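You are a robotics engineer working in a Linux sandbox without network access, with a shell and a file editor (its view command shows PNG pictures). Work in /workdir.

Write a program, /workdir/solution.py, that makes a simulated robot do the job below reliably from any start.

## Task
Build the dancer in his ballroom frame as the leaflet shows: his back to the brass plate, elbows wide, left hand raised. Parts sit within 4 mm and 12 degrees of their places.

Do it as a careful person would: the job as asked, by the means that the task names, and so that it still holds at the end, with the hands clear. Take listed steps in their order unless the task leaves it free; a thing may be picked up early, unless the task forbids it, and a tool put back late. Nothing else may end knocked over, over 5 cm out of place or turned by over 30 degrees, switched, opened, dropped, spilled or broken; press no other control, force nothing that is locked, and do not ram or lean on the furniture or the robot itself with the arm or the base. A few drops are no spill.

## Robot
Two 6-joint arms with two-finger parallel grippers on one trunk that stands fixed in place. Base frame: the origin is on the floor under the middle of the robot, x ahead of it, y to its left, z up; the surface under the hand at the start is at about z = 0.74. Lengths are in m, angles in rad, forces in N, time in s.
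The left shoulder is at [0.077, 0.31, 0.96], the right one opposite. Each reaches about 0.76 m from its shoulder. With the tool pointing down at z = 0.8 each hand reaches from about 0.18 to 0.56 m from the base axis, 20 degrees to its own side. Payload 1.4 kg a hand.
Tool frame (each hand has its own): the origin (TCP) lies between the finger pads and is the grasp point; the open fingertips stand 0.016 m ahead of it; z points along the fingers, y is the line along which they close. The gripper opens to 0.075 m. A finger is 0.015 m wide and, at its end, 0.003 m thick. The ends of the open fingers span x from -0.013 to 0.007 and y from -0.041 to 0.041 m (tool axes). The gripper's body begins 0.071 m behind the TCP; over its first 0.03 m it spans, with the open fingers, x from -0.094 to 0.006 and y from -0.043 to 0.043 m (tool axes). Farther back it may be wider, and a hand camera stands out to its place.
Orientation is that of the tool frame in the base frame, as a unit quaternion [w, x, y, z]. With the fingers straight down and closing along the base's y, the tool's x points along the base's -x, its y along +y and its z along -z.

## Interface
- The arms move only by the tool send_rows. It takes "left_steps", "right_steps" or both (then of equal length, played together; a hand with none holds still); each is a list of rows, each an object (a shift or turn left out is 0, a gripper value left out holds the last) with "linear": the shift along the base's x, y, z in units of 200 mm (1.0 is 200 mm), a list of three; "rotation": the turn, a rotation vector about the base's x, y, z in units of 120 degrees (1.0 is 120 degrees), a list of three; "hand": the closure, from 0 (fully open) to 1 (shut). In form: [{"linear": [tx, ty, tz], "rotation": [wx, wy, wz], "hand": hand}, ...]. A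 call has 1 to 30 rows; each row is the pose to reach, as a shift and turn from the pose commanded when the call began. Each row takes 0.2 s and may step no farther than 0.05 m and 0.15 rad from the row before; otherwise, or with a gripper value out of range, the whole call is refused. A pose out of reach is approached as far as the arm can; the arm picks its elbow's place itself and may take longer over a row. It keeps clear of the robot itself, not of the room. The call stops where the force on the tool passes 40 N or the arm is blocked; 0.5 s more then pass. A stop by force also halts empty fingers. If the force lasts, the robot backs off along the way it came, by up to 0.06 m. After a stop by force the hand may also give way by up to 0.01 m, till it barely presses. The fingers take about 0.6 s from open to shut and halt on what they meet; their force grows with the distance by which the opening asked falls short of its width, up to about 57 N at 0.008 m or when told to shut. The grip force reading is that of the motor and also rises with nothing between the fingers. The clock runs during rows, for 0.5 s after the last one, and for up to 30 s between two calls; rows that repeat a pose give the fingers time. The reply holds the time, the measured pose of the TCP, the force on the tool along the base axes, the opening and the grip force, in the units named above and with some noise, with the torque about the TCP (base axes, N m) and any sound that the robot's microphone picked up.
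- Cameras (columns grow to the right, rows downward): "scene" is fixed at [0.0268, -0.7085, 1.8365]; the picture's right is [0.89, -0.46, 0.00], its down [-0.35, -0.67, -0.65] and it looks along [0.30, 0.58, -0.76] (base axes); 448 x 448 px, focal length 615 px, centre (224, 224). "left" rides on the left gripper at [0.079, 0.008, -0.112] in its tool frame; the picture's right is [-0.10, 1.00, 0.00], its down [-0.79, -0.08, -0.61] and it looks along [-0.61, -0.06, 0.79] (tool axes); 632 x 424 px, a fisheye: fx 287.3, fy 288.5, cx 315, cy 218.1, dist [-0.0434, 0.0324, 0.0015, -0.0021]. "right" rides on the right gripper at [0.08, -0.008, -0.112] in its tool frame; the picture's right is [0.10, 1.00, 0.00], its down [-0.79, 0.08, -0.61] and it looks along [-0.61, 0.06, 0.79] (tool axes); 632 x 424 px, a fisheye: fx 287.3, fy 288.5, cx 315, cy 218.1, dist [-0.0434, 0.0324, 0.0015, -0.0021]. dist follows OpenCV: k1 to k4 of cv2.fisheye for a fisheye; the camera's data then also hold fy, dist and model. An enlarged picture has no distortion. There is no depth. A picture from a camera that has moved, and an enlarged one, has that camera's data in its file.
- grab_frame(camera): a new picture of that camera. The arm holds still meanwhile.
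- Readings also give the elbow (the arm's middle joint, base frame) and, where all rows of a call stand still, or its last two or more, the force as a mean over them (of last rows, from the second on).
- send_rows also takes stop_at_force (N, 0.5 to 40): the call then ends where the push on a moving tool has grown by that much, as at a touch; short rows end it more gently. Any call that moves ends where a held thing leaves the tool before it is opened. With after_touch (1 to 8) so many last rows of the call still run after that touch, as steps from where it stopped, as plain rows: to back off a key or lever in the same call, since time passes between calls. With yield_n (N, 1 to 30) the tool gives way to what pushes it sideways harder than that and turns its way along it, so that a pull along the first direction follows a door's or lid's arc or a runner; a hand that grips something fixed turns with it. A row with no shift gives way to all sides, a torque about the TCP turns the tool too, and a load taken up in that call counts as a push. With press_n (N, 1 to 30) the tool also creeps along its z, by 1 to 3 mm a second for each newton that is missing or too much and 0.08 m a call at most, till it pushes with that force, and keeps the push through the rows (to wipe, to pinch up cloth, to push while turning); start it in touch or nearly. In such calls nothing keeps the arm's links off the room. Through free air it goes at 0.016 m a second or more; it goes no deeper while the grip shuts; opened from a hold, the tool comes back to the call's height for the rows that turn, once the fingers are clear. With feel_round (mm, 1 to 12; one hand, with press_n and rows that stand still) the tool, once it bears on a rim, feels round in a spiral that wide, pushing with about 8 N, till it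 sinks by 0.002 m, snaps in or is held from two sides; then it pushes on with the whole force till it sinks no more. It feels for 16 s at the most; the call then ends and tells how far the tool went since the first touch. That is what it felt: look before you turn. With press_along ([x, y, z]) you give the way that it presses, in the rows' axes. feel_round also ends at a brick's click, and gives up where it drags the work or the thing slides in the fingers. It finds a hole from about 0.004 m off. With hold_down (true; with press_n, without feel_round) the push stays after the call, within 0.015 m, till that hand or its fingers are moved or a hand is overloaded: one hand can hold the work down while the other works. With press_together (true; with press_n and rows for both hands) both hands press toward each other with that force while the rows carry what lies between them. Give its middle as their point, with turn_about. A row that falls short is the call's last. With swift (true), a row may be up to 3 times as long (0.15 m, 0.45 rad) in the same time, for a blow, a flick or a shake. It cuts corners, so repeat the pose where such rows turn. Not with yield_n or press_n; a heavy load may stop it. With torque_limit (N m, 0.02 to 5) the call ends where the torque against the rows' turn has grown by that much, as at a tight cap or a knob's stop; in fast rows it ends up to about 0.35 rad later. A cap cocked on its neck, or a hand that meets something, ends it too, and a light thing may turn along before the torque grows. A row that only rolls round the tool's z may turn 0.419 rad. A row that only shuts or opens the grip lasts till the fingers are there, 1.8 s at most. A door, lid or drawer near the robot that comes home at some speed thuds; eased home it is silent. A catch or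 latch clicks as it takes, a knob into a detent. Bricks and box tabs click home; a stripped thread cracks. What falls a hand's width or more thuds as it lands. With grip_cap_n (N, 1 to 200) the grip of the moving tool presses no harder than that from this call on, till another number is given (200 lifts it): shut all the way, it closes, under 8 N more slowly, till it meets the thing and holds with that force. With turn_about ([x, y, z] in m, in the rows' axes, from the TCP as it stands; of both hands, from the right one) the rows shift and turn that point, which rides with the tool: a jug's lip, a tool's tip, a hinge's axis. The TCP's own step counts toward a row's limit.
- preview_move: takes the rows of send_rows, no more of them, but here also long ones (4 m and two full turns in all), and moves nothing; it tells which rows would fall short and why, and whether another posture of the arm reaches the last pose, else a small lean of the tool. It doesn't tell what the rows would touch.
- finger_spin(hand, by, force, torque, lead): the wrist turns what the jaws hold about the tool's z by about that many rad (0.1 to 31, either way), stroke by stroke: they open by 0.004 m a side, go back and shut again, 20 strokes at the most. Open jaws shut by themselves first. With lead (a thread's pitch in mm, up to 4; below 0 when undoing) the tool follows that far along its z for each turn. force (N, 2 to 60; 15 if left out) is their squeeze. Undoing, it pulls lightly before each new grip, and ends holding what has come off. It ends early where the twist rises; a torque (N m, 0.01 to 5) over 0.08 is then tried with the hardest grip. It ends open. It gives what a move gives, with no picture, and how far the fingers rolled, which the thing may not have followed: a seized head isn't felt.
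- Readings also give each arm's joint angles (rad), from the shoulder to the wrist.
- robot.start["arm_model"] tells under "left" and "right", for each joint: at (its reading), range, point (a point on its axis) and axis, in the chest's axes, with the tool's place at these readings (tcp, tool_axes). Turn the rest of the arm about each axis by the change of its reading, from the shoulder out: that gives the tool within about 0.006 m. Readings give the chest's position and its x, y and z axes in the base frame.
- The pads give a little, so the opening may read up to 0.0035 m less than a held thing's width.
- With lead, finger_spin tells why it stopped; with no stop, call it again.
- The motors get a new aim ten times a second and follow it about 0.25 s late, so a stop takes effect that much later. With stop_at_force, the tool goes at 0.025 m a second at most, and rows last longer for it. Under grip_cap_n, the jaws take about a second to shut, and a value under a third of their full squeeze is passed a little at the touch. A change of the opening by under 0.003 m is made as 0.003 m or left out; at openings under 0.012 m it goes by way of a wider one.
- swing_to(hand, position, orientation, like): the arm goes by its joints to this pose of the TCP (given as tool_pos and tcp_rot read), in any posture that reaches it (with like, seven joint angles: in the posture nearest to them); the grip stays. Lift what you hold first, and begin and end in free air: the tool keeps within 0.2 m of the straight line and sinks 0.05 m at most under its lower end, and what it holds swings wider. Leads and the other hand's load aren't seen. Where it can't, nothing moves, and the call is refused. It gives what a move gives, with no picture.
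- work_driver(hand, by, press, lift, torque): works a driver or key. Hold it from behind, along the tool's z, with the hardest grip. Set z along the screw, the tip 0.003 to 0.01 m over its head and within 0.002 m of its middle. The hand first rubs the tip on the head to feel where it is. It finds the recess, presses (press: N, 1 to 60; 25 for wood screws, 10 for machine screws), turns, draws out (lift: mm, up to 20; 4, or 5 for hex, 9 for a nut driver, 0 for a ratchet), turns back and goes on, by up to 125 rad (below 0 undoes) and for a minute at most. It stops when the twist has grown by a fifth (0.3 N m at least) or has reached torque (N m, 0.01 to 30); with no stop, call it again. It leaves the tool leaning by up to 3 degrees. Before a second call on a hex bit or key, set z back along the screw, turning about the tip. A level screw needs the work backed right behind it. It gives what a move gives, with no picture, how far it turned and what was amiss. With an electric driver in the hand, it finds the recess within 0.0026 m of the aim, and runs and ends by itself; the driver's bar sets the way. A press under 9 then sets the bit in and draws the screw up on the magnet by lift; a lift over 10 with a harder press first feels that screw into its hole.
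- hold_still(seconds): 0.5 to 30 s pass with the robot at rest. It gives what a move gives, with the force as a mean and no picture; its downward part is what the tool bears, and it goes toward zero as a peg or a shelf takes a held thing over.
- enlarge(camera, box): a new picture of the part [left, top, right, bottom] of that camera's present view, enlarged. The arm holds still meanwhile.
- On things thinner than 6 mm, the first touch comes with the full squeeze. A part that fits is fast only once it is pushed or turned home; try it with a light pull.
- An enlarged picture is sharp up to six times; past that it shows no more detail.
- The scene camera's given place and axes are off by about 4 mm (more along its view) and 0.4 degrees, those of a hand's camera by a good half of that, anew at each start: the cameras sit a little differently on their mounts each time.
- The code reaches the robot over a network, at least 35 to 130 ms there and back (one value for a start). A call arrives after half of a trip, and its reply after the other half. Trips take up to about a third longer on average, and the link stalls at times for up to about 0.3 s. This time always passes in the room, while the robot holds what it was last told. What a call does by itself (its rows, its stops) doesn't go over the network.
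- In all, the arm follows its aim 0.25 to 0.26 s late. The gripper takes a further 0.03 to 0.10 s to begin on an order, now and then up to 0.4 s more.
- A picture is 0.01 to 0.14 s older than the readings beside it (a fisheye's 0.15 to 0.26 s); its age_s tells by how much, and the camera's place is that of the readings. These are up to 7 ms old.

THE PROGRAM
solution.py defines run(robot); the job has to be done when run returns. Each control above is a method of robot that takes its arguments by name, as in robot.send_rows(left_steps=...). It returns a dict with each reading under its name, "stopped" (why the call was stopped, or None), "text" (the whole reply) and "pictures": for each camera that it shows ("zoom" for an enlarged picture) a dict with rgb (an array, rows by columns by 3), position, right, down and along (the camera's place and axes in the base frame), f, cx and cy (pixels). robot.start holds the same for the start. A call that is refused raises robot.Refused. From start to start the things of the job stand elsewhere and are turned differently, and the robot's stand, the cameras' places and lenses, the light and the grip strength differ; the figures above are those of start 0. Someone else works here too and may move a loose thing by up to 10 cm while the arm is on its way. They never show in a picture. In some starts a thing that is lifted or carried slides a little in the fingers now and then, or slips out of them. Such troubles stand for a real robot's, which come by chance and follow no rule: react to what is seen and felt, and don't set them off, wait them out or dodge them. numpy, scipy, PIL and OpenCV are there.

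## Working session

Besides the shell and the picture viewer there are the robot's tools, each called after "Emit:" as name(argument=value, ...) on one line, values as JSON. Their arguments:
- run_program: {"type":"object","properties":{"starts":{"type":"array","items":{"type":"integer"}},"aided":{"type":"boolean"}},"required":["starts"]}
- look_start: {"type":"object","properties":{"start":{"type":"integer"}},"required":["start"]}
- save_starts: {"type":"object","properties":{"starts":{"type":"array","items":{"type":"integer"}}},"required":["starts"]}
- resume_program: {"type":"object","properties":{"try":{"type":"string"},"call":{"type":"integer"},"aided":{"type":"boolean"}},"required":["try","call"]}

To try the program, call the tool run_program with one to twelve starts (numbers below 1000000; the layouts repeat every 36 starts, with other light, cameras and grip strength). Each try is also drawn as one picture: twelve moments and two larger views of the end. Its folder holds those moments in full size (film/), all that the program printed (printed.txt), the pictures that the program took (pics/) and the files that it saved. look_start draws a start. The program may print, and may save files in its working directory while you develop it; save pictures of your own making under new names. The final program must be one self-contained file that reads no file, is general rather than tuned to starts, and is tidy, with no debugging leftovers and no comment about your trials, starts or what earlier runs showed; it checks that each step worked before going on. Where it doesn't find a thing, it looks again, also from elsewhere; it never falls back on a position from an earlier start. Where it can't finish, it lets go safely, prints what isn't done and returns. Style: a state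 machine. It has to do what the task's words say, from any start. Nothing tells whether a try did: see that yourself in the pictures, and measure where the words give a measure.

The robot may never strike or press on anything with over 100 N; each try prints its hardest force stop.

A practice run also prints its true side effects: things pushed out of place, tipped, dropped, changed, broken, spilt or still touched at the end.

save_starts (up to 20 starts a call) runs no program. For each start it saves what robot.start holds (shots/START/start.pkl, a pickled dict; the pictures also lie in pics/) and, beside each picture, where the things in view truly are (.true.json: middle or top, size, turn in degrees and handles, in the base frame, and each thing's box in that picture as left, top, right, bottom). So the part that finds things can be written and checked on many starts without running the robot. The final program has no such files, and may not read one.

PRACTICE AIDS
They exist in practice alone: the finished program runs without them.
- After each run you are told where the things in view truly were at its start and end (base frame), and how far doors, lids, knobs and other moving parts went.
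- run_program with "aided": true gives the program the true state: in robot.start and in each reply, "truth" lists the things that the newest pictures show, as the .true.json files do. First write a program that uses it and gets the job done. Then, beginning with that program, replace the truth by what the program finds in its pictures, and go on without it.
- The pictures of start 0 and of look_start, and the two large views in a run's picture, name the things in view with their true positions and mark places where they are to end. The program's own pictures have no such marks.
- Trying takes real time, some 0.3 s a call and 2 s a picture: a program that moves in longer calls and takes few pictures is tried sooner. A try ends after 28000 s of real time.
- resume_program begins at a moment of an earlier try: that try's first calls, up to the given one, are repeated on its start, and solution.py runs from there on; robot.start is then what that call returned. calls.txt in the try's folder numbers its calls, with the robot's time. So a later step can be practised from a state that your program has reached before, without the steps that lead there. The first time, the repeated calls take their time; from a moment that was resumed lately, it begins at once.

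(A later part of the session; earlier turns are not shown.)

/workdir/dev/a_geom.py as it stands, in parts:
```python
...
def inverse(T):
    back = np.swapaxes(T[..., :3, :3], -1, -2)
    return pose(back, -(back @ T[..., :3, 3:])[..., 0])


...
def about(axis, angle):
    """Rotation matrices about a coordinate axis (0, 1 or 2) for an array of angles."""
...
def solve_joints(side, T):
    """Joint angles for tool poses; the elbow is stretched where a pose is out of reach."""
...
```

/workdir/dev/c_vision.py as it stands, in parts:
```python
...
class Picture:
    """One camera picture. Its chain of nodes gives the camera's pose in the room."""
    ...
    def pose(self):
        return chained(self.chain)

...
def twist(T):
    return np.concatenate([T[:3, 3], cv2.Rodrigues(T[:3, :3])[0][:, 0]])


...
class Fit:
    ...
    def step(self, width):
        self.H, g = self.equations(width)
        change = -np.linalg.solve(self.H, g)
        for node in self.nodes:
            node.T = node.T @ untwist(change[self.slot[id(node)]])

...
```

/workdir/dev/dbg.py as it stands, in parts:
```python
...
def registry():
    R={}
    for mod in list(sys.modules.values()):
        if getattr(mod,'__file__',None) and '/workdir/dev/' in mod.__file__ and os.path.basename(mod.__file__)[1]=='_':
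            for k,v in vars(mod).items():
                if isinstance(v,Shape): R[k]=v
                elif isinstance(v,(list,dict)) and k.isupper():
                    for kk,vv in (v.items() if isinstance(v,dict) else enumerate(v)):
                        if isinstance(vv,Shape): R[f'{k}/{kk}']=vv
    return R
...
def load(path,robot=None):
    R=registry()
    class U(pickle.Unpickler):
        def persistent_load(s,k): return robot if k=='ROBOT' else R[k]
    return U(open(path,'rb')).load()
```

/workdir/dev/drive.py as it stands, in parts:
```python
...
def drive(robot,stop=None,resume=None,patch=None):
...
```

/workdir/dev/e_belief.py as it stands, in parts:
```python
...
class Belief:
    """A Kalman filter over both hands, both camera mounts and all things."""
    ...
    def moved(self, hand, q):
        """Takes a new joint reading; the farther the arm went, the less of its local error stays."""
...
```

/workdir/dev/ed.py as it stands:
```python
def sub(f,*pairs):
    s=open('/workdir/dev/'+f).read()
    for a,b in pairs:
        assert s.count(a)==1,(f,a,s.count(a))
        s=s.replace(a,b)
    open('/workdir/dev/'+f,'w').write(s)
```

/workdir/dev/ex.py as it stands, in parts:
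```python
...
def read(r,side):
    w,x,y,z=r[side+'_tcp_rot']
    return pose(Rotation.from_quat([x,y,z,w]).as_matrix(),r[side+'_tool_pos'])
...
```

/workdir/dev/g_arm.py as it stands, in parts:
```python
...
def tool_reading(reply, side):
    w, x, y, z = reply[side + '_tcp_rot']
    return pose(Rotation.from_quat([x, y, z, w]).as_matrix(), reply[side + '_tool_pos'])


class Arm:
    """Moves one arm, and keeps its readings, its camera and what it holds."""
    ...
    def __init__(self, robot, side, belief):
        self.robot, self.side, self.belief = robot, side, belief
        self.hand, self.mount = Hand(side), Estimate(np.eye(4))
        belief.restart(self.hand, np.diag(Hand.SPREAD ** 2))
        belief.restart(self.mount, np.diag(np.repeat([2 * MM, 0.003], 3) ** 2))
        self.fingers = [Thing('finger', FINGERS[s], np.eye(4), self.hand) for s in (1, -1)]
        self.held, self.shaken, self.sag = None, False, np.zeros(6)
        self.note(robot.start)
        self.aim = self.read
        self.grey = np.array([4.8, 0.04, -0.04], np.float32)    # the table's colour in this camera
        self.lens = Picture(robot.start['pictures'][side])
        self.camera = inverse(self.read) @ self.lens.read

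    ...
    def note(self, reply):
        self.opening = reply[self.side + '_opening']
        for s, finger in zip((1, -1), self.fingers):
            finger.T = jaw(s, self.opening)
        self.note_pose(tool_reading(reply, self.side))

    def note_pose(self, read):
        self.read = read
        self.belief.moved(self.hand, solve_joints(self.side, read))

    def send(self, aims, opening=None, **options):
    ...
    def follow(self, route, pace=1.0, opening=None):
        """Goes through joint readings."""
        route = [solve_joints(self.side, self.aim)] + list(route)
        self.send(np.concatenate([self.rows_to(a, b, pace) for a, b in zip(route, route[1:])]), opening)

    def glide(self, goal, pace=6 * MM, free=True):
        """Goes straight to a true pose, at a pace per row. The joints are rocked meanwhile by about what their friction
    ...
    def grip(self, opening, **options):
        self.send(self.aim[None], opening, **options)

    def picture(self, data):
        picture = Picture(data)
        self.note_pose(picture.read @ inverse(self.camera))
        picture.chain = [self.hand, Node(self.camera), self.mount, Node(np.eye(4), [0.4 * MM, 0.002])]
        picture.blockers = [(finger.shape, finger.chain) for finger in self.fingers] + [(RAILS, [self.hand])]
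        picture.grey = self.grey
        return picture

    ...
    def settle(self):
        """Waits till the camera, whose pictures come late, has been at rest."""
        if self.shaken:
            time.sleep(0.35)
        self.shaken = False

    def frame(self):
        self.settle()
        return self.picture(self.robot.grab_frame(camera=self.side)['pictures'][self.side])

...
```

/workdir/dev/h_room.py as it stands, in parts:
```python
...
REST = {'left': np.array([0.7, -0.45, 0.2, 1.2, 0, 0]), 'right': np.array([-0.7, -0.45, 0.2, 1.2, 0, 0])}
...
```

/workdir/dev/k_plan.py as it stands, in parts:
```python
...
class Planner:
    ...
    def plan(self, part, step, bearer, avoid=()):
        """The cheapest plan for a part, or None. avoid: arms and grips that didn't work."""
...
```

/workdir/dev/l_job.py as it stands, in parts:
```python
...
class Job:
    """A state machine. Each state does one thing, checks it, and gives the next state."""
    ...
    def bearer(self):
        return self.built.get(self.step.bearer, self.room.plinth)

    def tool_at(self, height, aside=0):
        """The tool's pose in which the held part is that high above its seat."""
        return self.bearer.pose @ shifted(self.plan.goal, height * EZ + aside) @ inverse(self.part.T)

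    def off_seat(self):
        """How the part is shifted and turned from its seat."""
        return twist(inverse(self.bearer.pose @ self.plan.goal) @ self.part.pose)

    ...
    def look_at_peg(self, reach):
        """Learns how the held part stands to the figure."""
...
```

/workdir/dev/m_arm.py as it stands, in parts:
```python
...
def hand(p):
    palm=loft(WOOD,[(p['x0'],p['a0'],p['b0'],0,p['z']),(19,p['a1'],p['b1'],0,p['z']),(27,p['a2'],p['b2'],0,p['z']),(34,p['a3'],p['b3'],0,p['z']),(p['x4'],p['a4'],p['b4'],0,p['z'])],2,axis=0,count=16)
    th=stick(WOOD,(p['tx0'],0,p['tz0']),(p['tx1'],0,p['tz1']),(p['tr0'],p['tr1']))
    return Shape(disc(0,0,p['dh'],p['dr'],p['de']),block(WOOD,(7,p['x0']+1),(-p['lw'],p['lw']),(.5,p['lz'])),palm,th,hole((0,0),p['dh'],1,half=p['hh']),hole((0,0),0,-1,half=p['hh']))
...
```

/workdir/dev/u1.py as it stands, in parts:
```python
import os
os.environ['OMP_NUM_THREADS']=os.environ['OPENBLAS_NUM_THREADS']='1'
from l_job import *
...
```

```bash
cd /workdir/runs; tail -n +3 020_start0/log.txt | cut -c1-190 | grep -v "^\[.*\(GAUGE\|DECIDE\|TAKE\|ALIGN\|THREAD\|LOWER\|VERIFY\)"; for s in 2 4 5 7 8; do echo == $s;  grep -h "tap \[0. 0. 0.\]\|verify\|APPROACH\|!!" 020_start$s/log.txt | cut -c1-150; done
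```

```text
[116 t=108 real=412 cpu=77 mem=347] APPROACH left shoe left seat c2.9 w21 rel24
   examine 2 shoe 0.86/105 0.41/24 0.47/34 0.68/75 4 best 0.86 moved [-0.6 -0.4 -0.9 -2.9 16.5  1. ]
   take miss [ 1.8 -0.7  0.5  0.8  3.8 -3.3] sag [-0.5  0.7  0.9 -0.2 -0.3 -2. ]
   width 21.0 19.4
   examine 2 shoe 0.83/62 0.45/14 0.41/8 0.67/41 4 best 0.83 moved [-0.2  1.9  0.2 -1.4 -3.8  1.1]
[131 t=159 real=459 cpu=80 mem=347] CARRY left shoe left seat c2.1 w20 rel24
   peg 2 shoe:0.82 plinth:0.80 finger:0.84 finger:0.83 off [  0.5  -5.  180.3  -6.2  -3.3  -1.5] hold [ 0.  -0.   0.2 -0.3 -4.8 -2.7]
   glided [ -0.3  -0.8 159.1   3.2  -2.4   0. ]
   peg 2 shoe:0.86 plinth:0.78 finger:0.93 finger:0.86 off [  0.5  -0.7 158.9   2.1  -3.8  -1.2] hold [ 0.1 -0.   0.2 -1.2 -5.3 -3.2]
   glided [  0.9   0.4 151.9   3.4  -3.8  -3.2]
   peg 2 shoe:0.86 plinth:0.78 finger:0.93 finger:0.84 off [  0.9   0.8 151.6   6.2  -5.   -3.6] hold [ 0.2 -0.   0.1 -2.8 -4.7 -3.6]
   tap [0. 0. 0.] [-0.5  0.1 -5.   1.9 -1.5  3.6]
   peg 2 shoe:0.86 plinth:0.76 finger:0.95 finger:0.84 off [  0.3  -0.4 143.2  -2.   -3.2   1.3] hold [ 0.2 -0.   0.  -5.  -7.1 -3.9]
   lowered [  0.5   0.1 119.9  -1.5  -3.1   2.4]
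   lowered [-0.1 -0.6 96.3 -1.2 -3.5  2.5]
   lowered [-0.3  0.1 73.2 -1.2 -1.7  4.6]
   lowered [ 0.1 -0.2 49.7 -0.7 -3.9  2.7]
   lowered [ 0.1  0.1 26.9 -0.9 -2.   4.7]
   lowered [-0.4  0.  24.5 -3.  -0.5  4.8]
   lowered [-0.2 -0.2 22.7 -2.9 -0.5  4.8]
   examine 2 shoe 0.61/47 0.61/48 0.61/47 0.27/-5 0.32/4 0.32/3 7 best 0.61 moved [ 0.2 -0.2  2.2  1.4 10.9 -4.9]
   verify True [ 0.1 -0.3  2.9  1.6 12.7 -6.3]
   seated [ 0.   0.2  0.9  4.3  4.1 -4.4]
[159 t=216 real=545 cpu=83 mem=347] CHOOSE left shoe 
[159 t=216 real=551 cpu=88 mem=347] APPROACH right shoe left table c7.5 w21 rel0
   examine 2 shoe 0.80/92 0.50/42 0.55/50 0.71/71 4 best 0.80 moved [ 1.6  1.6  0.9 -2.4 -6.6 -5.9]
   take miss [-1.   0.7 -1.2  0.6 -3.8  1.1] sag [ 0.4  3.7 -4.6  3.7 -2.9  2.8]
   width 20.8 19.4
   examine 2 shoe 0.92/93 0.42/23 0.49/35 0.71/63 4 best 0.92 moved [ 0.2  0.7 -1.8 11.2 -7.5  5.2]
[178 t=256 real=600 cpu=94 mem=347] PUT_DOWN right shoe left table c6.2 w20 rel0
   down [-2.5  0.   1.7  2.7  4.2 -3. ]
[187 t=279 real=624 cpu=95 mem=347] APPROACH right shoe left seat c2.2 w21 rel24
   examine 2 shoe 0.88/110 0.46/41 0.40/31 0.63/72 4 best 0.88 moved [ -2.6  -2.8  -0.5 -13.4  -7.9   5.7]
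   take miss [ 0.2  0.2 -1.  -3.1 -0.3 -2.6] sag [ 0.9  2.9 -5.5  4.4 -0.6 -0.5]
   width 21.0 19.4
   examine 2 shoe 0.85/73 0.47/30 0.46/25 0.60/40 4 best 0.85 moved [ 0.   0.5 -1.3  3.9 -6.6  1.8]
[203 t=308 real=659 cpu=97 mem=347] CARRY right shoe left seat c2.1 w20 rel24
   peg 2 shoe:0.82 plinth:0.85 finger:0.93 finger:0.86 off [ -4.9  -0.9 180.4  12.2  24.   -2. ] hold [ 0.2  0.2 -0.1 13.   6.9 -1.3]
   glided [  0.5   1.6 159.5   5.6  -3.9  -0.6]
   peg 2 shoe:0.87 plinth:0.81 finger:0.95 finger:0.85 off [  0.9   1.3 159.2   8.3  -5.2  -1.2] hold [ 0.2  0.2 -0.1 13.   7.8 -1.4]
   glided [ -0.2   0.7 152.4   0.7  -1.5   0.9]
   peg 2 shoe:0.87 plinth:0.79 finger:0.95 finger:0.85 off [  0.1   0.5 151.9   2.2  -3.5  -0.7] hold [ 0.2  0.3 -0.1 13.3  7.4 -1.6]
   tap [0. 0. 0.] [-0.  -0.1 -3.4 -0.2  0.2 -0.8]
   peg 2 shoe:0.85 plinth:0.81 finger:0.95 finger:0.88 off [ -0.3  -0.2 144.6   2.5  -1.3  -1.7] hold [ 0.2  0.3 -0.1 13.4  7.9 -2.3]
   lowered [ -0.4  -0.1 120.4  -0.1   0.4   1.9]
   lowered [-0.8  0.  96.1 -1.9  0.1  6. ]
   lowered [ 0.1 -0.  74.9  2.2  0.8  4. ]
   lowered [-0.4  0.  52.4  0.   2.6  6.1]
   lowered [-0.8 -0.2 29.9 -1.6  0.2  2.2]
   lowered [-0.1 -0.2 23.6 -1.6  0.3  2.2]
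   examine 2 shoe 0.63/57 0.64/58 0.62/57 0.35/9 0.35/8 0.36/10 7 best 0.63 moved [-0.1 -0.4  1.9  2.7 11.5 -4.5]
   verify True [-0.2 -0.6  2.6  4.1 13.3 -6.6]
   seated [-0.3 -0.1  0.8  6.1  7.  -3.7]
[228 t=352 real=728 cpu=99 mem=347] CHOOSE right shoe 
[228 t=352 real=732 cpu=103 mem=347] APPROACH left shin left seat c0.3 w21 rel2
   examine 2 shin 0.95/113 0.94/109 0.94/110 0.53/42 0.51/38 0.52/40 6 best 0.95 moved [ -2.    0.3   0.2  -6.2  -2.5 -11.6]
   take miss [-1.3  1.8 -0.3 -3.1 -1.8  3.4] sag [-0.4  1.9 -5.  -0.8  0.2 -0.9]
   width 20.5 19.3
   examine 2 shin 0.90/79 0.89/76 0.89/75 0.51/35 0.52/33 0.51/33 6 best 0.90 moved [ -0.8  -0.1  -1.   10.1   5.8 -26. ]
[245 t=384 real=768 cpu=105 mem=347] CARRY left shin left seat c0.1 w20 rel2
   peg 2 shin:0.86 plinth:0.87 finger:0.90 finger:0.90 off [  2.2  -1.  165.2  10.8  -0.3  -7.5] hold [ 0.  -0.2 -0.  -6.3 -5.4 -2.1]
   glided [  0.7  -1.8 144.8  -5.7  -1.6  -1.9]
   peg 2 shin:0.89 plinth:0.91 finger:0.94 finger:0.88 off [  1.5  -1.2 144.9  -5.1  -1.7  -6.9] hold [  0.1  -0.3   0.3 -10.   -5.1  -3.7]
   glided [  0.2  -0.7 138.3  -2.4  -2.5  -1. ]
   peg 2 shin:0.83 plinth:0.91 finger:0.95 finger:0.85 off [  1.   -0.1 137.7  -6.    1.6  -4.4] hold [  0.   -0.3   0.4 -12.9  -2.7  -5.8]
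   glided [  0.   -0.7 138.1  -4.1  -0.1  -4. ]
   peg 2 shin:0.84 plinth:0.90 finger:0.92 finger:0.86 off [  0.9  -0.1 137.5  -5.2   2.1  -6.8] hold [  0.1  -0.3   0.4 -14.6  -2.6  -7.6]
   glided [  0.   -0.3 136.8   0.3   1.7  -1.3]
   peg 2 shin:0.85 plinth:0.89 finger:0.93 finger:0.87 off [  0.8   0.4 136.6  -2.2   4.4  -5.5] hold [  0.1  -0.3   0.5 -16.8  -2.7  -9. ]
   tap [0. 0. 0.] [-0.4 -0.7 -3.9 -4.9  5.6 -3. ]
   peg 2 shin:0.82 plinth:0.90 finger:0.91 finger:0.84 off [ -0.1   0.2 130.   -6.8   7.3  -5.5] hold [ -0.   -0.3   0.3 -18.4  -2.  -11.3]
   lowered [ -2.8  -2.3 116.8 -19.6  23.3  -5.8]
   lowered [ -4.2  -7.1 114.8 -51.2  40.9 -14. ]
   lowered [ -3.5  -3.3 113.8 -29.6  27.8 -11.1]
   examine 2 shin 0.70/83 0.71/83 0.70/81 0.38/27 0.31/10 0.25/-4 30 best 0.70 moved [ 0.4  1.4  2.3  4.6 -1.9 35.2]
   verify True [ 0.4  1.8  2.6  3.6  2.3 35. ]
   seated [-0.   0.5  1.   7.6 -0.3 -1.2]
[275 t=435 real=849 cpu=109 mem=347] CHOOSE left shin 
[275 t=435 real=851 cpu=110 mem=347] APPROACH right shin right seat c0.5 w21 rel2
   examine 2 shin 0.83/56 0.83/56 0.81/53 0.61/31 0.56/24 0.57/24 6 best 0.83 moved [-2.2  0.7  1.7 10.9  6.9 -0.7]
   take miss [-1.5 -0.3 -2.1  0.5 -1.6 -0.5] sag [ 0.7  2.  -2.5  1.4  0.5  0.1]
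   width 20.6 18.7
   examine 2 shin 0.81/53 0.81/54 0.79/51 0.56/31 0.54/30 0.54/30 6 best 0.81 moved [ -1.5   0.2  -2.1  -7.6  -0.3 -40.9]
[291 t=463 real=889 cpu=112 mem=347] CARRY right shin right seat c0.1 w20 rel2
   peg 2 shin:0.89 plinth:0.86 finger:0.88 off [  1.    0.8 164.4   1.3   7.   10.6] hold [0.2 0.1 0.1 3.6 1.7 3.9]
   glided [ -0.2  -0.7 147.7  -0.6   5.3   0.1]
   peg 2 shin:0.88 plinth:0.87 finger:0.84 off [ -0.5  -1.  147.5  -3.1   6.9   7.3] hold [0.2 0.1 0.1 7.7 1.9 5.5]
   glided [ -0.8   0.4 140.5   0.    7.8   1.3]
   peg 2 shin:0.88 plinth:0.89 finger:0.82 off [ -0.8  -0.5 140.5  -3.2   7.7   8.5] hold [ 0.2  0.1  0.1 11.1  0.2  7.2]
   glided [  0.5   0.  138.4  -0.6   3.8   2.2]
   peg 2 shin:0.88 plinth:0.86 finger:0.81 off [  0.4   0.4 138.6  -1.7   5.3   7.6] hold [ 0.3  0.2  0.1 16.1  0.4  9.3]
   tap [0. 0. 0.] [-0.8  0.2 -1.5  3.6  6.8 -0.3]
   tap [1.6 0.  0. ] [ 0.5  0.1 -2.5  4.4  1.9 -1.2]
   tap [-1.6  0.   0. ] [-2.7 -0.1 -0.3  3.7  8.   1.4]
   tap [0.8 1.4 0. ] [-1.3  0.6 -0.3  4.6  8.9  1.7]
   tap [-0.8 -1.4  0. ] [-2.2 -1.3  0.1  2.7  7.4  1.1]
   tap [-0.8  1.4  0. ] [-2.   0.4  1.3 -1.5  7.5  5.1]
   tap [ 0.8 -1.4  0. ] [ 0.  -0.2 -0.4  1.1  5.5 -2. ]
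right shin: the hole does not find the peg
[322 t=530 real=1009 cpu=114 mem=347] RECOVER right shin 
[322 t=530 real=1009 cpu=114 mem=347] END
== 2
[124 t=116 real=448 cpu=84 mem=372] APPROACH left shoe left table c7.9 w21 rel0
[150 t=201 real=534 cpu=92 mem=372] APPROACH left shoe left seat c2.8 w21 rel24
   tap [0. 0. 0.] [ 0.2 -0.7 -4.1  2.3  0.7 -2.9]
   verify True [ -0.1  -0.8   2.6   2.6  18.2 -14.6]
[191 t=268 real=639 cpu=101 mem=372] APPROACH right shoe left table c9.2 w21 rel0
[218 t=330 real=710 cpu=109 mem=372] APPROACH right shoe left seat c3.2 w21 rel24
   tap [0. 0. 0.] [-0.1  0.2 -4.8  3.8 -0.2  0.1]
   verify True [-0.1 -0.9  2.6 -0.4 18.6 -9.7]
[260 t=400 real=821 cpu=119 mem=372] APPROACH left shin left seat c0.1 w21 rel2
   tap [0. 0. 0.] [ 0.5  1.3  0.1 12.7 -3.7 -1.8]
== 4
[123 t=109 real=468 cpu=104 mem=408] APPROACH left shoe left seat c11.5 w21 rel82
   tap [0. 0. 0.] [-0.2  0.4 -3.6  5.8  2.9 -0.8]
   verify True [ 0.2 -0.   0.4  3.4 11.1 -6.9]
[171 t=218 real=611 cpu=117 mem=408] APPROACH right shoe left seat c11.6 w51 rel82
   tap [0. 0. 0.] [-0.  -0.1 -5.1  3.1  1.4  1.5]
   verify True [  0.8   0.3   2.1 -17.   -3.9   8. ]
[216 t=307 real=768 cpu=158 mem=408] APPROACH left shin left seat c0.1 w21 rel2
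   tap [0. 0. 0.] [ 0.9  0.1 -1.3  5.1 -4.9 -5. ]
   verify True [-0.2  0.2  2.3  3.6  2.2 33.8]
[270 t=435 real=936 cpu=164 mem=408] APPROACH right shin right seat c3.2 w21 rel2
   tap [0. 0. 0.] [  1.3   0.2   0.5   6.2 -13.3   3.7]
== 5
[118 t=118 real=419 cpu=80 mem=360] APPROACH left shoe left table c10.1 w21 rel0
[141 t=195 real=501 cpu=88 mem=360] APPROACH left shoe left seat c4.8 w51 rel24
   tap [0. 0. 0.] [-0.6 -0.9 -0.1 -9.2  8.2  2.8]
== 7
[114 t=106 real=414 cpu=82 mem=345] APPROACH left shoe left seat c6.6 w51 rel13
   tap [0. 0. 0.] [-0.3  0.  -4.8  6.5 -3.2  0.2]
   verify True [ 0.4 -0.1  2.9  0.1  1.6 -1.9]
[157 t=216 real=563 cpu=92 mem=345] APPROACH right shoe left table c11.0 w21 rel0
[185 t=278 real=637 cpu=98 mem=345] APPROACH right shoe right seat c5.4 w51 rel13
[209 t=341 real=721 cpu=111 mem=345] APPROACH right shoe left air c11.5 w14 rel0
== 8
[125 t=119 real=419 cpu=70 mem=363] APPROACH left shoe left seat c2.9 w21 rel13
   tap [0. 0. 0.] [-0.  -1.3 -5.1 -0.5 -0.1 -1. ]
   verify True [ -0.3  -0.5   3.   10.4  36.7 -10.7]
[169 t=231 real=556 cpu=77 mem=363] APPROACH right shoe left seat c3.5 w21 rel24
```

```bash
cd /workdir/runs; ls 020_start0/v | tail -8; ls 020_start5/v | tail -4; ls 020_start2/v | tail -4; grep -B12 -A1 "tap \[0. 0. 0" 020_start5/log.txt | cut -c1-180;  grep -B10 -A1 "tap \[0. 0. 0" 020_start2/log.txt | tail -12| cut -c1-180; grep -A12 "tap \[0. 0. 0" 020_start4/log.txt | tail -26 | head -13| cut -c1-180; grep -il "thud\|sound" 020_start*/calls.txt
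```

```text
0275.jpg
0283.jpg
0286.jpg
0291.jpg
0299.jpg
0302.jpg
0305.jpg
0308.jpg
0168.jpg
0171.jpg
0174.jpg
0177.jpg
0289.jpg
0292.jpg
0295.jpg
0298.jpg
[159 t=229 real=549 cpu=97 mem=360] CARRY left shoe left seat c1.6 w50 rel24
   peg 2 shoe:0.86 plinth:0.92 finger:0.86 finger:0.87 off [ -1.6   0.6 176.2  16.5  -9.   11.1] hold [-0.1  0.   0.2 -3.  -7.   2. ]
[165 t=239 real=567 cpu=99 mem=360] ALIGN left shoe 
   glided [ -1.1   0.5 156.4   0.7   1.8   2. ]
   peg 2 shoe:0.87 plinth:0.92 finger:0.85 finger:0.92 off [  0.2   0.6 156.2  -0.5  -1.9   4.3] hold [-0.1  0.   0.2 -3.2 -5.8  2.3]
   glided [ -0.5  -0.8 152.6  -2.8   1.4   2.1]
   peg 2 shoe:0.88 plinth:0.91 finger:0.86 finger:0.93 off [  1.   -0.5 152.4  -4.2  -2.1   2.5] hold [-0.   0.   0.2 -3.5 -5.6  1.9]
   glided [ -0.1  -0.8 151.5  -3.8  -0.5  -3.7]
   peg 2 shoe:0.88 plinth:0.92 finger:0.85 finger:0.92 off [  1.1  -0.5 151.2  -2.9  -1.7  -1.4] hold [-0.   0.   0.2 -4.  -4.5  1.4]
   glided [ -0.1  -0.2 150.9   0.4   1.5  -3.2]
   peg 2 shoe:0.88 plinth:0.91 finger:0.87 finger:0.91 off [  1.3   0.  150.7  -1.1  -2.2  -0.3] hold [ 0.   0.   0.2 -4.  -5.8  1.5]
[177 t=251 real=592 cpu=100 mem=360] THREAD left shoe 
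   tap [0. 0. 0.] [-0.6 -0.9 -0.1 -9.2  8.2  2.8]
   tap [1.6 0.  0. ] [ 1.2 -1.   1.2 -9.3  1.3 -1.6]
[286 t=457 real=890 cpu=124 mem=372] ALIGN left shin 
   glided [ -0.8   0.7 144.4   7.6   4.8   1.8]
   peg 2 shin:0.90 plinth:0.84 finger:0.91 off [ -0.    1.7 144.5   6.8   2.5  -1.5] hold [-0.2 -0.1  0.5 -3.5  4.  -5.8]
   glided [  0.3   2.  137.5   5.2   0.8   0.6]
   peg 2 shin:0.90 plinth:0.84 finger:0.52 finger:0.90 off [  0.2   2.9 137.2   6.    3.8  -2.1] hold [-0.2 -0.1  0.6 -4.5  1.3 -7.3]
   glided [  0.6  -1.  136.8  -3.3  -3.   -3.2]
   peg 2 shin:0.88 plinth:0.84 finger:0.62 finger:0.89 off [  0.7   0.2 136.1  -1.4  -1.1  -4.7] hold [-0.2 -0.1  0.6 -5.1  0.3 -8. ]
   glided [  0.3  -0.6 136.3  -3.2  -0.6  -3. ]
   peg 2 shin:0.88 plinth:0.87 finger:0.55 finger:0.87 off [  0.6   0.5 136.   -0.6  -2.5  -2.8] hold [-0.3 -0.1  0.5 -5.7  2.3 -8.7]
[298 t=470 real=915 cpu=124 mem=372] THREAD left shin 
   tap [0. 0. 0.] [ 0.5  1.3  0.1 12.7 -3.7 -1.8]
   tap [1.6 0.  0. ] [ 1.1 -0.6 -1.3  1.8 -5.   3.7]
[216 t=307 real=768 cpu=158 mem=408] APPROACH left shin left seat c0.1 w21 rel2
--
   tap [0. 0. 0.] [ 0.9  0.1 -1.3  5.1 -4.9 -5. ]
   tap [1.6 0.  0. ] [ 0.9 -0.1 -4.   6.4 -5.7 -1.4]
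[255 t=402 real=884 cpu=163 mem=408] LOWER left shin 
   peg 2 shin:0.85 plinth:0.88 finger:0.89 finger:0.77 off [ -0.3  -0.2 129.6   5.7  -5.1  -2.2] hold [ 0.1  0.1 -0.2  6.4 -0.9 -4.8]
   lowered [  0.8   0.2 108.4   3.8  -5.1  -0.8]
   lowered [  1.8  -0.4  89.4   2.2 -12.9  -0.1]
   lowered [  1.9  -0.4  71.9   2.2 -13.1   0. ]
   lowered [  1.5   0.2  53.6   0.2 -13.1  -1.9]
   lowered [  1.4   0.2  36.4   2.6 -12.3  -2.7]
   lowered [  1.4   0.1  18.7   0.3 -11.5  -3.6]
   lowered [  1.4   0.4   5.9   1.3 -12.1  -6.1]
```

```bash
cd /workdir/runs; ls 020_start5/pics | head -8; ls 020_start5/pics | tail -4; cat 020_start5/pics/$(ls 020_start5/pics | grep json | tail -1); echo; cat ../start0/pics/000_left.json; cd ../dev; python - <<'EOF'
import pickle,numpy as np
d=pickle.load(open('/workdir/shots/5/start.pkl','rb'))
print({k:v for k,v in d['pictures']['left'].items() if k!='rgb'},d['left_tool_pos'],d['left_tcp_rot'])
EOF
```

```text
000_left.json
000_left.png
000_right.json
000_right.png
000_scene.json
000_scene.png
004_left.json
004_left.png
202_zoom.json
202_zoom.png
203_zoom.json
203_zoom.png
{"position": [0.3206, -0.1492, 1.0083], "right": [-0.6999, -0.2606, -0.665], "down": [-0.7038, 0.0927, 0.7044], "along": [-0.1219, 0.961, -0.2483], "f": 1990.0, "cx": 628.7, "cy": 889.5, "age_s": 0.235}
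{"position": [0.1944, 0.4566, 1.0738], "right": [0.0921, 0.9957, 0.0082], "down": [0.7942, -0.0784, 0.6026], "along": [0.6007, -0.0489, -0.798], "f": 287.3, "cx": 315.0, "cy": 218.1, "fy": 288.5, "dist": [-0.0434, 0.0324, 0.0015, -0.0021], "model": "fisheye", "age_s": 0.188}{'position': array([0.1922, 0.4621, 1.1073]), 'right': array([0.0951, 0.9954, 0.0121]), 'down': array([ 0.7887, -0.0828,  0.6092]), 'along': array([ 0.6075, -0.0483, -0.7929]), 'f': 287.3, 'cx': 315.0, 'cy': 218.1, 'fy': 288.5, 'dist': array([-0.0434,  0.0324,  0.0015, -0.0021]), 'model': 'fisheye', 'age_s': 0.246} [0.2709, 0.455, 0.9953] [-0.002, -0.002, 1.0, 0.005]
```

```bash
cd /workdir; cat > solution.py <<'EOF'
import os
os.environ['OMP_NUM_THREADS']=os.environ['OPENBLAS_NUM_THREADS']='1'
import sys;sys.path.insert(0,'/workdir/dev')
import drive
from l_job import *
def patch(J):
    def align():
        arm=J.arm;L=J.step.length
        off=lambda:(J.off_seat()-np.r_[0,0,L,0,0,0])*1000
        for k,(h,pace) in enumerate(((9,5),(3,5),(3,5),(3,5),(8,3),(3,1.3),(8,3),(3,1.3))):
            arm.glide(J.tool_at(L+h*MM),pace*MM)
            print('glided',off(),'lead',(solve_joints(arm.side,arm.aim)-arm.hand.q)*1000,'sag',arm.sag*1000)
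            for t in (0.5,0.5,2):
                arm.note(J.room.robot.hold_still(seconds=t));print('   hold',off(),'lead',(solve_joints(arm.side,arm.aim)-arm.hand.q)*1000)
            if k<3:
                arm.frame();print('   frame',off());J.look_at_peg(3*MM)
    J.align=align
def run(robot):
    drive.drive(robot,resume=('/workdir/runs/020_start2/ck/0286_align.pkl',286),patch=patch)
EOF
```

```text
(no output)
```

Emit:
resume_program(try="runs/020_start2", call=286)

```text
start 2: the program crashed; ended at 458 s after 0 calls; force stops 0; side effects: fig shin0 is still touched; picture: runs/021_start2/film.png
truly, at the start (base frame, m): figure plinth middle [0.409, 0.163, 0.822], turned -91.0 degrees; toy shoe middle [0.278, 0.34, 0.752], turned -20.0 degrees; toy shoe middle [0.322, 0.012, 0.755], turned 178.0 degrees; pelvis block middle [0.53, 0.365, 0.785], turned 162.0 degrees; chest block middle [0.558, -0.025, 0.795], turned 99.0 degrees; waist ring middle [0.32, 0.44, 0.753], turned -90.0 degrees; waist ring middle [0.269, -0.147, 0.75], turned -48.0 degrees; left scapula middle [0.423, 0.383, 0.754], turned -93.0 degrees; right scapula middle [0.504, 0.037, 0.759], turned 65.0 degrees; upper arm middle [0.428, 0.314, 0.749], turned -167.0 degrees; upper arm middle [0.388, -0.027, 0.757], turned -90.0 degrees; raised forearm middle [0.397, 0.574, 0.769], turned 14.0 degrees; level forearm middle [0.474, -0.213, 0.749], turned -107.0 degrees; raised hand middle [0.505, 0.43, 0.766], turned 167.0 degrees; level hand middle [0.373, -0.209, 0.751], turned -99.0 degrees; neck ring middle [0.344, 0.593, 0.745], turned -69.0 degrees
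truly, at the end (base frame, m): figure plinth middle [0.409, 0.163, 0.822], turned -91.0 degrees; toy shoe middle [0.415, 0.179, 0.765], turned -92.0 degrees; toy shoe middle [0.414, 0.146, 0.765], turned -91.0 degrees; pelvis block middle [0.53, 0.365, 0.785], turned 162.0 degrees; chest block middle [0.558, -0.025, 0.795], turned 99.0 degrees; waist ring middle [0.32, 0.44, 0.753], turned -90.0 degrees; waist ring middle [0.269, -0.147, 0.75], turned -48.0 degrees; left scapula middle [0.423, 0.383, 0.754], turned -93.0 degrees; right scapula middle [0.504, 0.037, 0.759], turned 65.0 degrees; upper arm middle [0.428, 0.314, 0.749], turned -167.0 degrees; upper arm middle [0.388, -0.027, 0.757], turned -90.0 degrees; raised forearm middle [0.397, 0.574, 0.769], turned 14.0 degrees; level forearm middle [0.474, -0.213, 0.749], turned -107.0 degrees; raised hand middle [0.505, 0.43, 0.766], turned 167.0 degrees; level hand middle [0.373, -0.209, 0.751], turned -99.0 degrees; neck ring middle [0.344, 0.593, 0.745], turned -69.0 degrees
Traceback (most recent call last):
  File "solution.py", line 19, in run
    drive.drive(robot,resume=('/workdir/runs/020_start2/ck/0286_align.pkl',286),patch=patch)
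    ~~~~~~~~~~~^^^^^^^^^^^^^^^^^^^^^^^^^^^^^^^^^^^^^^^^^^^^^^^^^^^^^^^^^^^^^^^^^^^^^^^^^^^^^
  File "/workdir/dev/drive.py", line 33, in drive
    dbg.dump((J,name),f'ck/{robot.n:04d}_{name}.pkl')
    ~~~~~~~~^^^^^^^^^^^^^^^^^^^^^^^^^^^^^^^^^^^^^^^^^
  File "/workdir/dev/dbg.py", line 34, in dump
    with open(path,'wb') as f: P(f).dump(obj)
                               ~~~~~~~~~^^^^^
AttributeError: Can't get local object 'patch.<locals>.align'
```

```bash
cd /workdir; cat runs/021_start2/log.txt | cut -c1-170
```

```text
[286 t=0 real=0 cpu=1 mem=94] ALIGN left shin 
```

```bash
cd /workdir; sed -i 's/^    J.align=align/    Job.align=align/; s/    def align():/    def align(J):/' solution.py
```

```text
(no output)
```

Emit:
resume_program(try="runs/020_start2", call=286)

```text
start 2: the program ran to its end; ended at 518 s after 41 calls; force stops 0; side effects: fig shin0 is still touched; picture: runs/022_start2/film.png
truly, at the start (base frame, m): figure plinth middle [0.409, 0.163, 0.822], turned -91.0 degrees; toy shoe middle [0.278, 0.34, 0.752], turned -20.0 degrees; toy shoe middle [0.322, 0.012, 0.755], turned 178.0 degrees; pelvis block middle [0.53, 0.365, 0.785], turned 162.0 degrees; chest block middle [0.558, -0.025, 0.795], turned 99.0 degrees; waist ring middle [0.32, 0.44, 0.753], turned -90.0 degrees; waist ring middle [0.269, -0.147, 0.75], turned -48.0 degrees; left scapula middle [0.423, 0.383, 0.754], turned -93.0 degrees; right scapula middle [0.504, 0.037, 0.759], turned 65.0 degrees; upper arm middle [0.428, 0.314, 0.749], turned -167.0 degrees; upper arm middle [0.388, -0.027, 0.757], turned -90.0 degrees; raised forearm middle [0.397, 0.574, 0.769], turned 14.0 degrees; level forearm middle [0.474, -0.213, 0.749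], turned -107.0 degrees; raised hand middle [0.505, 0.43, 0.766], turned 167.0 degrees; level hand middle [0.373, -0.209, 0.751], turned -99.0 degrees; neck ring middle [0.344, 0.593, 0.745], turned -69.0 degrees
truly, at the end (base frame, m): figure plinth middle [0.409, 0.163, 0.822], turned -91.0 degrees; toy shoe middle [0.415, 0.179, 0.765], turned -92.0 degrees; toy shoe middle [0.414, 0.146, 0.765], turned -91.0 degrees; pelvis block middle [0.53, 0.365, 0.785], turned 162.0 degrees; chest block middle [0.558, -0.025, 0.795], turned 99.0 degrees; waist ring middle [0.32, 0.44, 0.753], turned -90.0 degrees; waist ring middle [0.269, -0.147, 0.75], turned -48.0 degrees; left scapula middle [0.423, 0.383, 0.754], turned -93.0 degrees; right scapula middle [0.504, 0.037, 0.759], turned 65.0 degrees; upper arm middle [0.428, 0.314, 0.749], turned -167.0 degrees; upper arm middle [0.388, -0.027, 0.757], turned -90.0 degrees; raised forearm middle [0.397, 0.574, 0.769], turned 14.0 degrees; level forearm middle [0.474, -0.213, 0.749], turned -107.0 degrees; raised hand middle [0.505, 0.43, 0.766], turned 167.0 degrees; level hand middle [0.373, -0.209, 0.751], turned -99.0 degrees; neck ring middle [0.344, 0.593, 0.745], turned -69.0 degrees
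```

```bash
cd /workdir; cat runs/022_start2/log.txt | cut -c1-170
```

```text
[286 t=0 real=0 cpu=1 mem=94] ALIGN left shin 
glided [-0.   0.3 10.1  3.4  2.4  0.9] lead [ 1.   1.5 -1.1  1.5 -6.8  3.1] sag [-0.1 -1.  -1.2  0.2 -4.6  0.6]
   hold [-0.4  0.3 10.1  3.5  2.3  0.9] lead [ 0.1  1.2 -0.6 -0.  -6.5  1.4]
   hold [-0.4  0.3 10.1  3.5  2.3  0.9] lead [ 0.1  1.2 -0.6 -0.  -6.5  1.4]
   hold [-0.3  0.2 10.   3.5  2.2  0.8] lead [ 0.4  1.6 -1.5  0.9 -6.6  2. ]
   frame [-0.7  1.3  9.5  4.3  0.8  3.2]
   peg 2 shin:0.89 plinth:0.86 finger:0.89 off [  0.2   1.3 144.    3.5   1.3   0.5] hold [-0.2 -0.1  0.5 -3.   4.2 -6.2]
glided [ 0.4  0.1  3.8  1.5  0.1 -1.6] lead [ 1.8 -0.2  0.9 -1.1 -5.1  1.1] sag [ 0.7 -0.7 -0.4 -0.3 -4.8  0.8]
   hold [ 0.4  0.   3.8  1.5  0.1 -1.6] lead [ 1.8  0.2  0.5 -1.1 -5.1  1.1]
   hold [ 0.4  0.   3.8  1.5  0.1 -1.6] lead [ 1.8  0.2  0.5 -1.1 -5.1  1.1]
   hold [ 0.4  0.   3.7  1.5  0.  -1.6] lead [ 1.8  0.1  0.2 -0.7 -5.1  1.1]
   frame [ 0.2  1.2  2.9  3.2 -0.8 -0.1]
   peg 2 shin:0.91 plinth:0.88 finger:0.57 finger:0.90 off [  0.5   1.1 137.2   2.3   3.1  -3.5] hold [-0.2 -0.1  0.6 -3.9  1.1 -7.4]
glided [ 0.2 -0.8  2.7 -1.4  1.9 -3.4] lead [ 2.5 -1.7  1.2 -6.2 -6.3 -3.4] sag [ 1.4 -1.1  0.3 -2.3 -5.4 -0.9]
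   hold [ 0.2 -0.8  2.7 -1.4  1.9 -3.4] lead [ 2.5 -1.7  1.2 -6.2 -6.3 -3.4]
   hold [ 0.2 -0.9  2.7 -1.4  1.8 -3.4] lead [ 2.5 -1.3  0.8 -6.2 -6.3 -3.4]
   hold [ 0.2 -0.9  2.7 -1.4  1.8 -3.4] lead [ 2.5 -1.3  0.8 -6.2 -6.3 -3.4]
   frame [-0.3  0.2  2.1 -1.1  0.3 -2.4]
   peg 2 shin:0.89 plinth:0.86 finger:0.59 finger:0.92 off [  0.7  -0.  136.   -0.7   1.5  -4.1] hold [-0.2 -0.1  0.5 -3.9  0.7 -8.1]
glided [0.2 0.6 2.7 1.1 0.8 0.7] lead [ 3.2 -1.5 -0.6  3.  -7.1  2.8] sag [ 2.1 -1.2 -0.1 -0.3 -6.1  0.6]
   hold [0.2 0.6 2.7 1.1 0.8 0.7] lead [ 3.2 -1.5 -0.6  3.  -7.1  2.8]
   hold [0.2 0.5 2.7 1.1 0.7 0.7] lead [ 3.2 -1.1 -1.   3.  -7.1  2.8]
   hold [ 0.1  0.4  2.6  0.6 -0.2  2.1] lead [ 3.  -0.7 -2.3  5.4 -6.8  5.2]
glided [ 0.  -2.   3.9 -9.9  0.1  1.1] lead [  2.9  -5.4 -10.3   6.4  -7.3   3.5] sag [ 2.4 -2.9 -2.1  1.7 -6.6  1.7]
   hold [-0.1 -1.8  3.9 -7.4  0.3  2.5] lead [  3.1  -3.  -13.3  11.5  -8.    6.1]
   hold [-0.1 -1.8  4.  -7.5 -1.9  0.8] lead [  2.2  -4.8 -11.3   8.   -5.3   2.4]
   hold [-0.2 -1.6  4.2 -7.4 -2.   0.8] lead [ 2.2 -5.4 -9.9  7.1 -5.3  2.4]
glided [-0.3  1.4  4.3  7.1 -0.9  0.8] lead [ 1.5 -0.8 -0.9  5.4 -5.7  1.8] sag [ 2.1 -2.1 -1.6  3.2 -6.2  1.8]
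   hold [-0.3  1.4  4.2  7.1 -0.9  0.8] lead [ 1.5 -0.9 -1.1  5.8 -5.7  1.8]
   hold [-0.4  1.3  4.2  6.6 -1.7  2.1] lead [ 1.  -0.1 -2.5  7.3 -5.2  3.7]
   hold [-0.5  1.3  4.1  7.3 -1.1  0.9] lead [ 1.2 -0.4 -2.1  5.8 -5.6  1.3]
glided [ 0.2 -1.2  6.3 -3.6 -2.6 -2. ] lead [ 1.5 -4.5 -6.   3.2 -3.2 -1.6] sag [ 1.8 -3.  -3.3  3.2 -5.   0.4]
   hold [-0.2 -1.1  6.3 -5.  -2.8  0.4] lead [ 0.4 -4.6 -5.8  3.8 -3.4  0.8]
   hold [-0.3 -1.   6.4 -3.4 -2.8 -1.9] lead [ 0.3 -5.5 -4.2  0.6 -2.8 -3.8]
   hold [-0.4 -0.9  6.5 -3.8 -1.7  1.3] lead [ 1.  -3.2 -6.3  5.3 -5.1  2.3]
glided [-0.2  0.6  4.2  3.9 -0.8 -0.8] lead [ 0.9 -1.9 -0.4  0.6 -3.7 -2.3] sag [ 1.5 -2.6 -2.2  2.2 -4.5 -0.7]
   hold [-0.2  0.6  4.2  3.9 -0.8 -0.8] lead [ 0.9 -1.9 -0.4  0.6 -3.7 -2.3]
   hold [-0.2  0.6  4.1  3.9 -0.8 -0.8] lead [ 0.9 -2.  -0.7  1.  -3.7 -2.3]
   hold [-0.2  0.7  4.1  4.9 -0.8  2.9] lead [ 1.6  1.8 -5.9  9.9 -5.2  5.4]
[327 t=518 real=93 cpu=1 mem=160] END
```

```bash
cd /workdir; cat > solution.py <<'EOF'
import os
os.environ['OMP_NUM_THREADS']=os.environ['OPENBLAS_NUM_THREADS']='1'
import sys;sys.path.insert(0,'/workdir/dev')
from h_room import *
np.set_printoptions(precision=1,suppress=True,linewidth=200)
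def run(robot):
    B=Belief();arms=[Arm(robot,s,B) for s in('left','right')]
    def show(arm,tag):
        r=tool_reading(robot.hold_still(seconds=0.6),arm.side);p=Picture(robot.grab_frame(camera=arm.side)['pictures'][arm.side])
        print(arm.side,tag,twist(inverse(r)@p.read@inverse(arm.camera))*1000)
    for arm in arms:
        print(arm.camera[:3,3]*1000)
        show(arm,'start');arm.grip(0.04);show(arm,'40');arm.grip(0.02);show(arm,'20')
        arm.follow([REST[arm.side]]);show(arm,'rest');arm.follow([REST[arm.side]+[0,0.3,-0.3,-0.5,0.6,1]]);show(arm,'other');arm.grip(0.075);show(arm,'open')
EOF
```

```text
(no output)
```

Emit:
run_program(starts=[2])

```text
start 2: the program ran to its end; ended at 32 s after 34 calls; force stops 0; side effects: none; picture: runs/023_start2/film.png
truly, at the start (base frame, m): figure plinth middle [0.409, 0.163, 0.822], turned -91.0 degrees; toy shoe middle [0.278, 0.34, 0.752], turned -20.0 degrees; toy shoe middle [0.322, 0.012, 0.755], turned 178.0 degrees; pelvis block middle [0.53, 0.365, 0.785], turned 162.0 degrees; chest block middle [0.558, -0.025, 0.795], turned 99.0 degrees; waist ring middle [0.32, 0.44, 0.753], turned -90.0 degrees; waist ring middle [0.269, -0.147, 0.75], turned -48.0 degrees; left scapula middle [0.423, 0.383, 0.754], turned -93.0 degrees; right scapula middle [0.504, 0.037, 0.759], turned 65.0 degrees; upper arm middle [0.428, 0.314, 0.749], turned -167.0 degrees; upper arm middle [0.388, -0.027, 0.757], turned -90.0 degrees; raised forearm middle [0.397, 0.574, 0.769], turned 14.0 degrees; level forearm middle [0.474, -0.213, 0.749], turned -107.0 degrees; raised hand middle [0.505, 0.43, 0.766], turned 167.0 degrees; level hand middle [0.373, -0.209, 0.751], turned -99.0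 degrees; neck ring middle [0.344, 0.593, 0.745], turned -69.0 degrees
truly, at the end (base frame, m): figure plinth middle [0.409, 0.163, 0.822], turned -91.0 degrees; toy shoe middle [0.278, 0.34, 0.752], turned -20.0 degrees; pelvis block middle [0.53, 0.365, 0.785], turned 162.0 degrees; chest block middle [0.558, -0.025, 0.795], turned 99.0 degrees; waist ring middle [0.32, 0.44, 0.753], turned -90.0 degrees; left scapula middle [0.423, 0.383, 0.754], turned -93.0 degrees; right scapula middle [0.504, 0.037, 0.759], turned 65.0 degrees; upper arm middle [0.428, 0.314, 0.749], turned -167.0 degrees; raised forearm middle [0.397, 0.574, 0.769], turned 14.0 degrees; level forearm middle [0.474, -0.213, 0.749], turned -107.0 degrees; raised hand middle [0.505, 0.43, 0.766], turned 167.0 degrees; level hand middle [0.373, -0.209, 0.751], turned -99.0 degrees; neck ring middle [0.344, 0.593, 0.745], turned -69.0 degrees; toy head middle [0.391, -0.139, 0.769], turned 93.0 degrees; shin piece middle [0.559, 0.542, 0.777], turned 42.0 degrees; thigh piece middle [0.499, 0.606, 0.77], turned -162.0 degrees
[  79.     7.4 -111.4]
left start [-0.1  0.1  0.  -0.3 -1.9 -1.1]
left 40 [ 0.  -0.1  0.  -0.3 -1.9 -0.9]
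left 20 [-0.1  0.   0.  -0.3 -1.9 -0.6]
left rest [ 0.6 -0.7 -0.2 -0.1 -2.2 -0.6]
left other [-0.1 -0.4 -0.8 -1.6  0.6 -1.1]
left open [ 0.1 -0.5 -0.6  1.5 -0.3 -0.4]
[  80.8   -7.7 -112.2]
right start [ 0.1 -0.  -0.  -0.3 -0.2  0.5]
right 40 [-0.  -0.  -0.  -0.3 -0.2 -1.2]
right 20 [ 0.1 -0.1 -0.  -0.3 -0.2 -0.9]
right rest [-0.8 -1.  -0.3 -1.3  1.  -0.6]
right other [-1.6  0.1 -0.7 -1.3  0.9 -0.2]
right open [-1.5  0.1 -1.  -3.1  2.5 -0.9]
```

```bash
cd /workdir/dev
cat > e1.py <<'EOF'
from ed import sub
sub('g_arm.py',
('''        self.note_pose(tool_reading(reply, self.side))

    def note_pose(self, read):
        self.read = read
        self.belief.moved(self.hand, solve_joints(self.side, read))
''','''        self.read = tool_reading(reply, self.side)
        self.belief.moved(self.hand, solve_joints(self.side, self.read))
'''),
("        self.note_pose(picture.read @ inverse(self.camera))\n",""),
("            time.sleep(0.35)\n","            self.note(self.robot.hold_still(seconds=0.5))\n"),
("np.repeat([2 * MM, 0.003], 3)","np.repeat([2 * MM, 0.004], 3)"))
EOF
python e1.py; cd ..; cat > solution.py <<'EOF'
import os
os.environ['OMP_NUM_THREADS']=os.environ['OPENBLAS_NUM_THREADS']='1'
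import sys;sys.path.insert(0,'/workdir/dev')
import drive
from l_job import *
def patch(J):
    def thread(J):
        arm=J.arm;L=J.step.length
        off=lambda:(J.off_seat()-np.r_[0,0,L,0,0,0])*1000
        at=lambda h,x,y,yaw:J.bearer.pose@J.plan.goal@pose(about(2,yaw*DEG),(x*MM,y*MM,L+h*MM))@inverse(J.part.T)
        for k,(x,y,yaw) in enumerate([(0,0,a) for a in (0,2,-2,4,-4,6,-6,0,9,-9)]+[(1,0,0),(-1,0,0),(0,1,0),(0,-1,0),(2,0,0),(-2,0,0),(0,2,0),(0,-2,0),(0,0,0)]):
            arm.glide(at(3,x,y,yaw),3*MM);a=off()
            arm.glide(at(-8,x,y,yaw),1.3*MM,free=False);b=off()
            print((x,y,yaw),'above',a,'tap',b)
            arm.glide(at(4,x,y,yaw),3*MM,free=False)
            if k%5==4: J.look_at_peg(3*MM)
    Job.thread=thread
def run(robot):
    drive.drive(robot,resume=('/workdir/runs/020_start2/ck/0286_align.pkl',286),patch=patch)
EOF
```

```text
(no output)
```

Emit:
resume_program(try="runs/020_start2", call=286)

```text
start 2: the program ran to its end; ended at 641 s after 74 calls; force stops 0; side effects: fig shin0 is still touched; picture: runs/024_start2/film.png
truly, at the start (base frame, m): figure plinth middle [0.409, 0.163, 0.822], turned -91.0 degrees; toy shoe middle [0.278, 0.34, 0.752], turned -20.0 degrees; toy shoe middle [0.322, 0.012, 0.755], turned 178.0 degrees; pelvis block middle [0.53, 0.365, 0.785], turned 162.0 degrees; chest block middle [0.558, -0.025, 0.795], turned 99.0 degrees; waist ring middle [0.32, 0.44, 0.753], turned -90.0 degrees; waist ring middle [0.269, -0.147, 0.75], turned -48.0 degrees; left scapula middle [0.423, 0.383, 0.754], turned -93.0 degrees; right scapula middle [0.504, 0.037, 0.759], turned 65.0 degrees; upper arm middle [0.428, 0.314, 0.749], turned -167.0 degrees; upper arm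 middle [0.388, -0.027, 0.757], turned -90.0 degrees; raised forearm middle [0.397, 0.574, 0.769], turned 14.0 degrees; level forearm middle [0.474, -0.213, 0.749], turned -107.0 degrees; raised hand middle [0.505, 0.43, 0.766], turned 167.0 degrees; level hand middle [0.373, -0.209, 0.751], turned -99.0 degrees; neck ring middle [0.344, 0.593, 0.745], turned -69.0 degrees
truly, at the end (base frame, m): figure plinth middle [0.409, 0.162, 0.822], turned -91.0 degrees; toy shoe middle [0.415, 0.179, 0.765], turned -92.0 degrees; toy shoe middle [0.414, 0.146, 0.765], turned -91.0 degrees; pelvis block middle [0.53, 0.365, 0.785], turned 162.0 degrees; chest block middle [0.558, -0.025, 0.795], turned 99.0 degrees; waist ring middle [0.32, 0.44, 0.753], turned -90.0 degrees; waist ring middle [0.269, -0.147, 0.75], turned -48.0 degrees; left scapula middle [0.423, 0.383, 0.754], turned -93.0 degrees; right scapula middle [0.504, 0.037, 0.759], turned 65.0 degrees; upper arm middle [0.428, 0.314, 0.749], turned -167.0 degrees; upper arm middle [0.388, -0.027, 0.757], turned -90.0 degrees; raised forearm middle [0.397, 0.574, 0.769], turned 14.0 degrees; level forearm middle [0.474, -0.213, 0.749], turned -107.0 degrees; raised hand middle [0.505, 0.43, 0.766], turned 167.0 degrees; level hand middle [0.373, -0.209, 0.751], turned -99.0 degrees; neck ring middle [0.344, 0.593, 0.745], turned -69.0 degrees
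```

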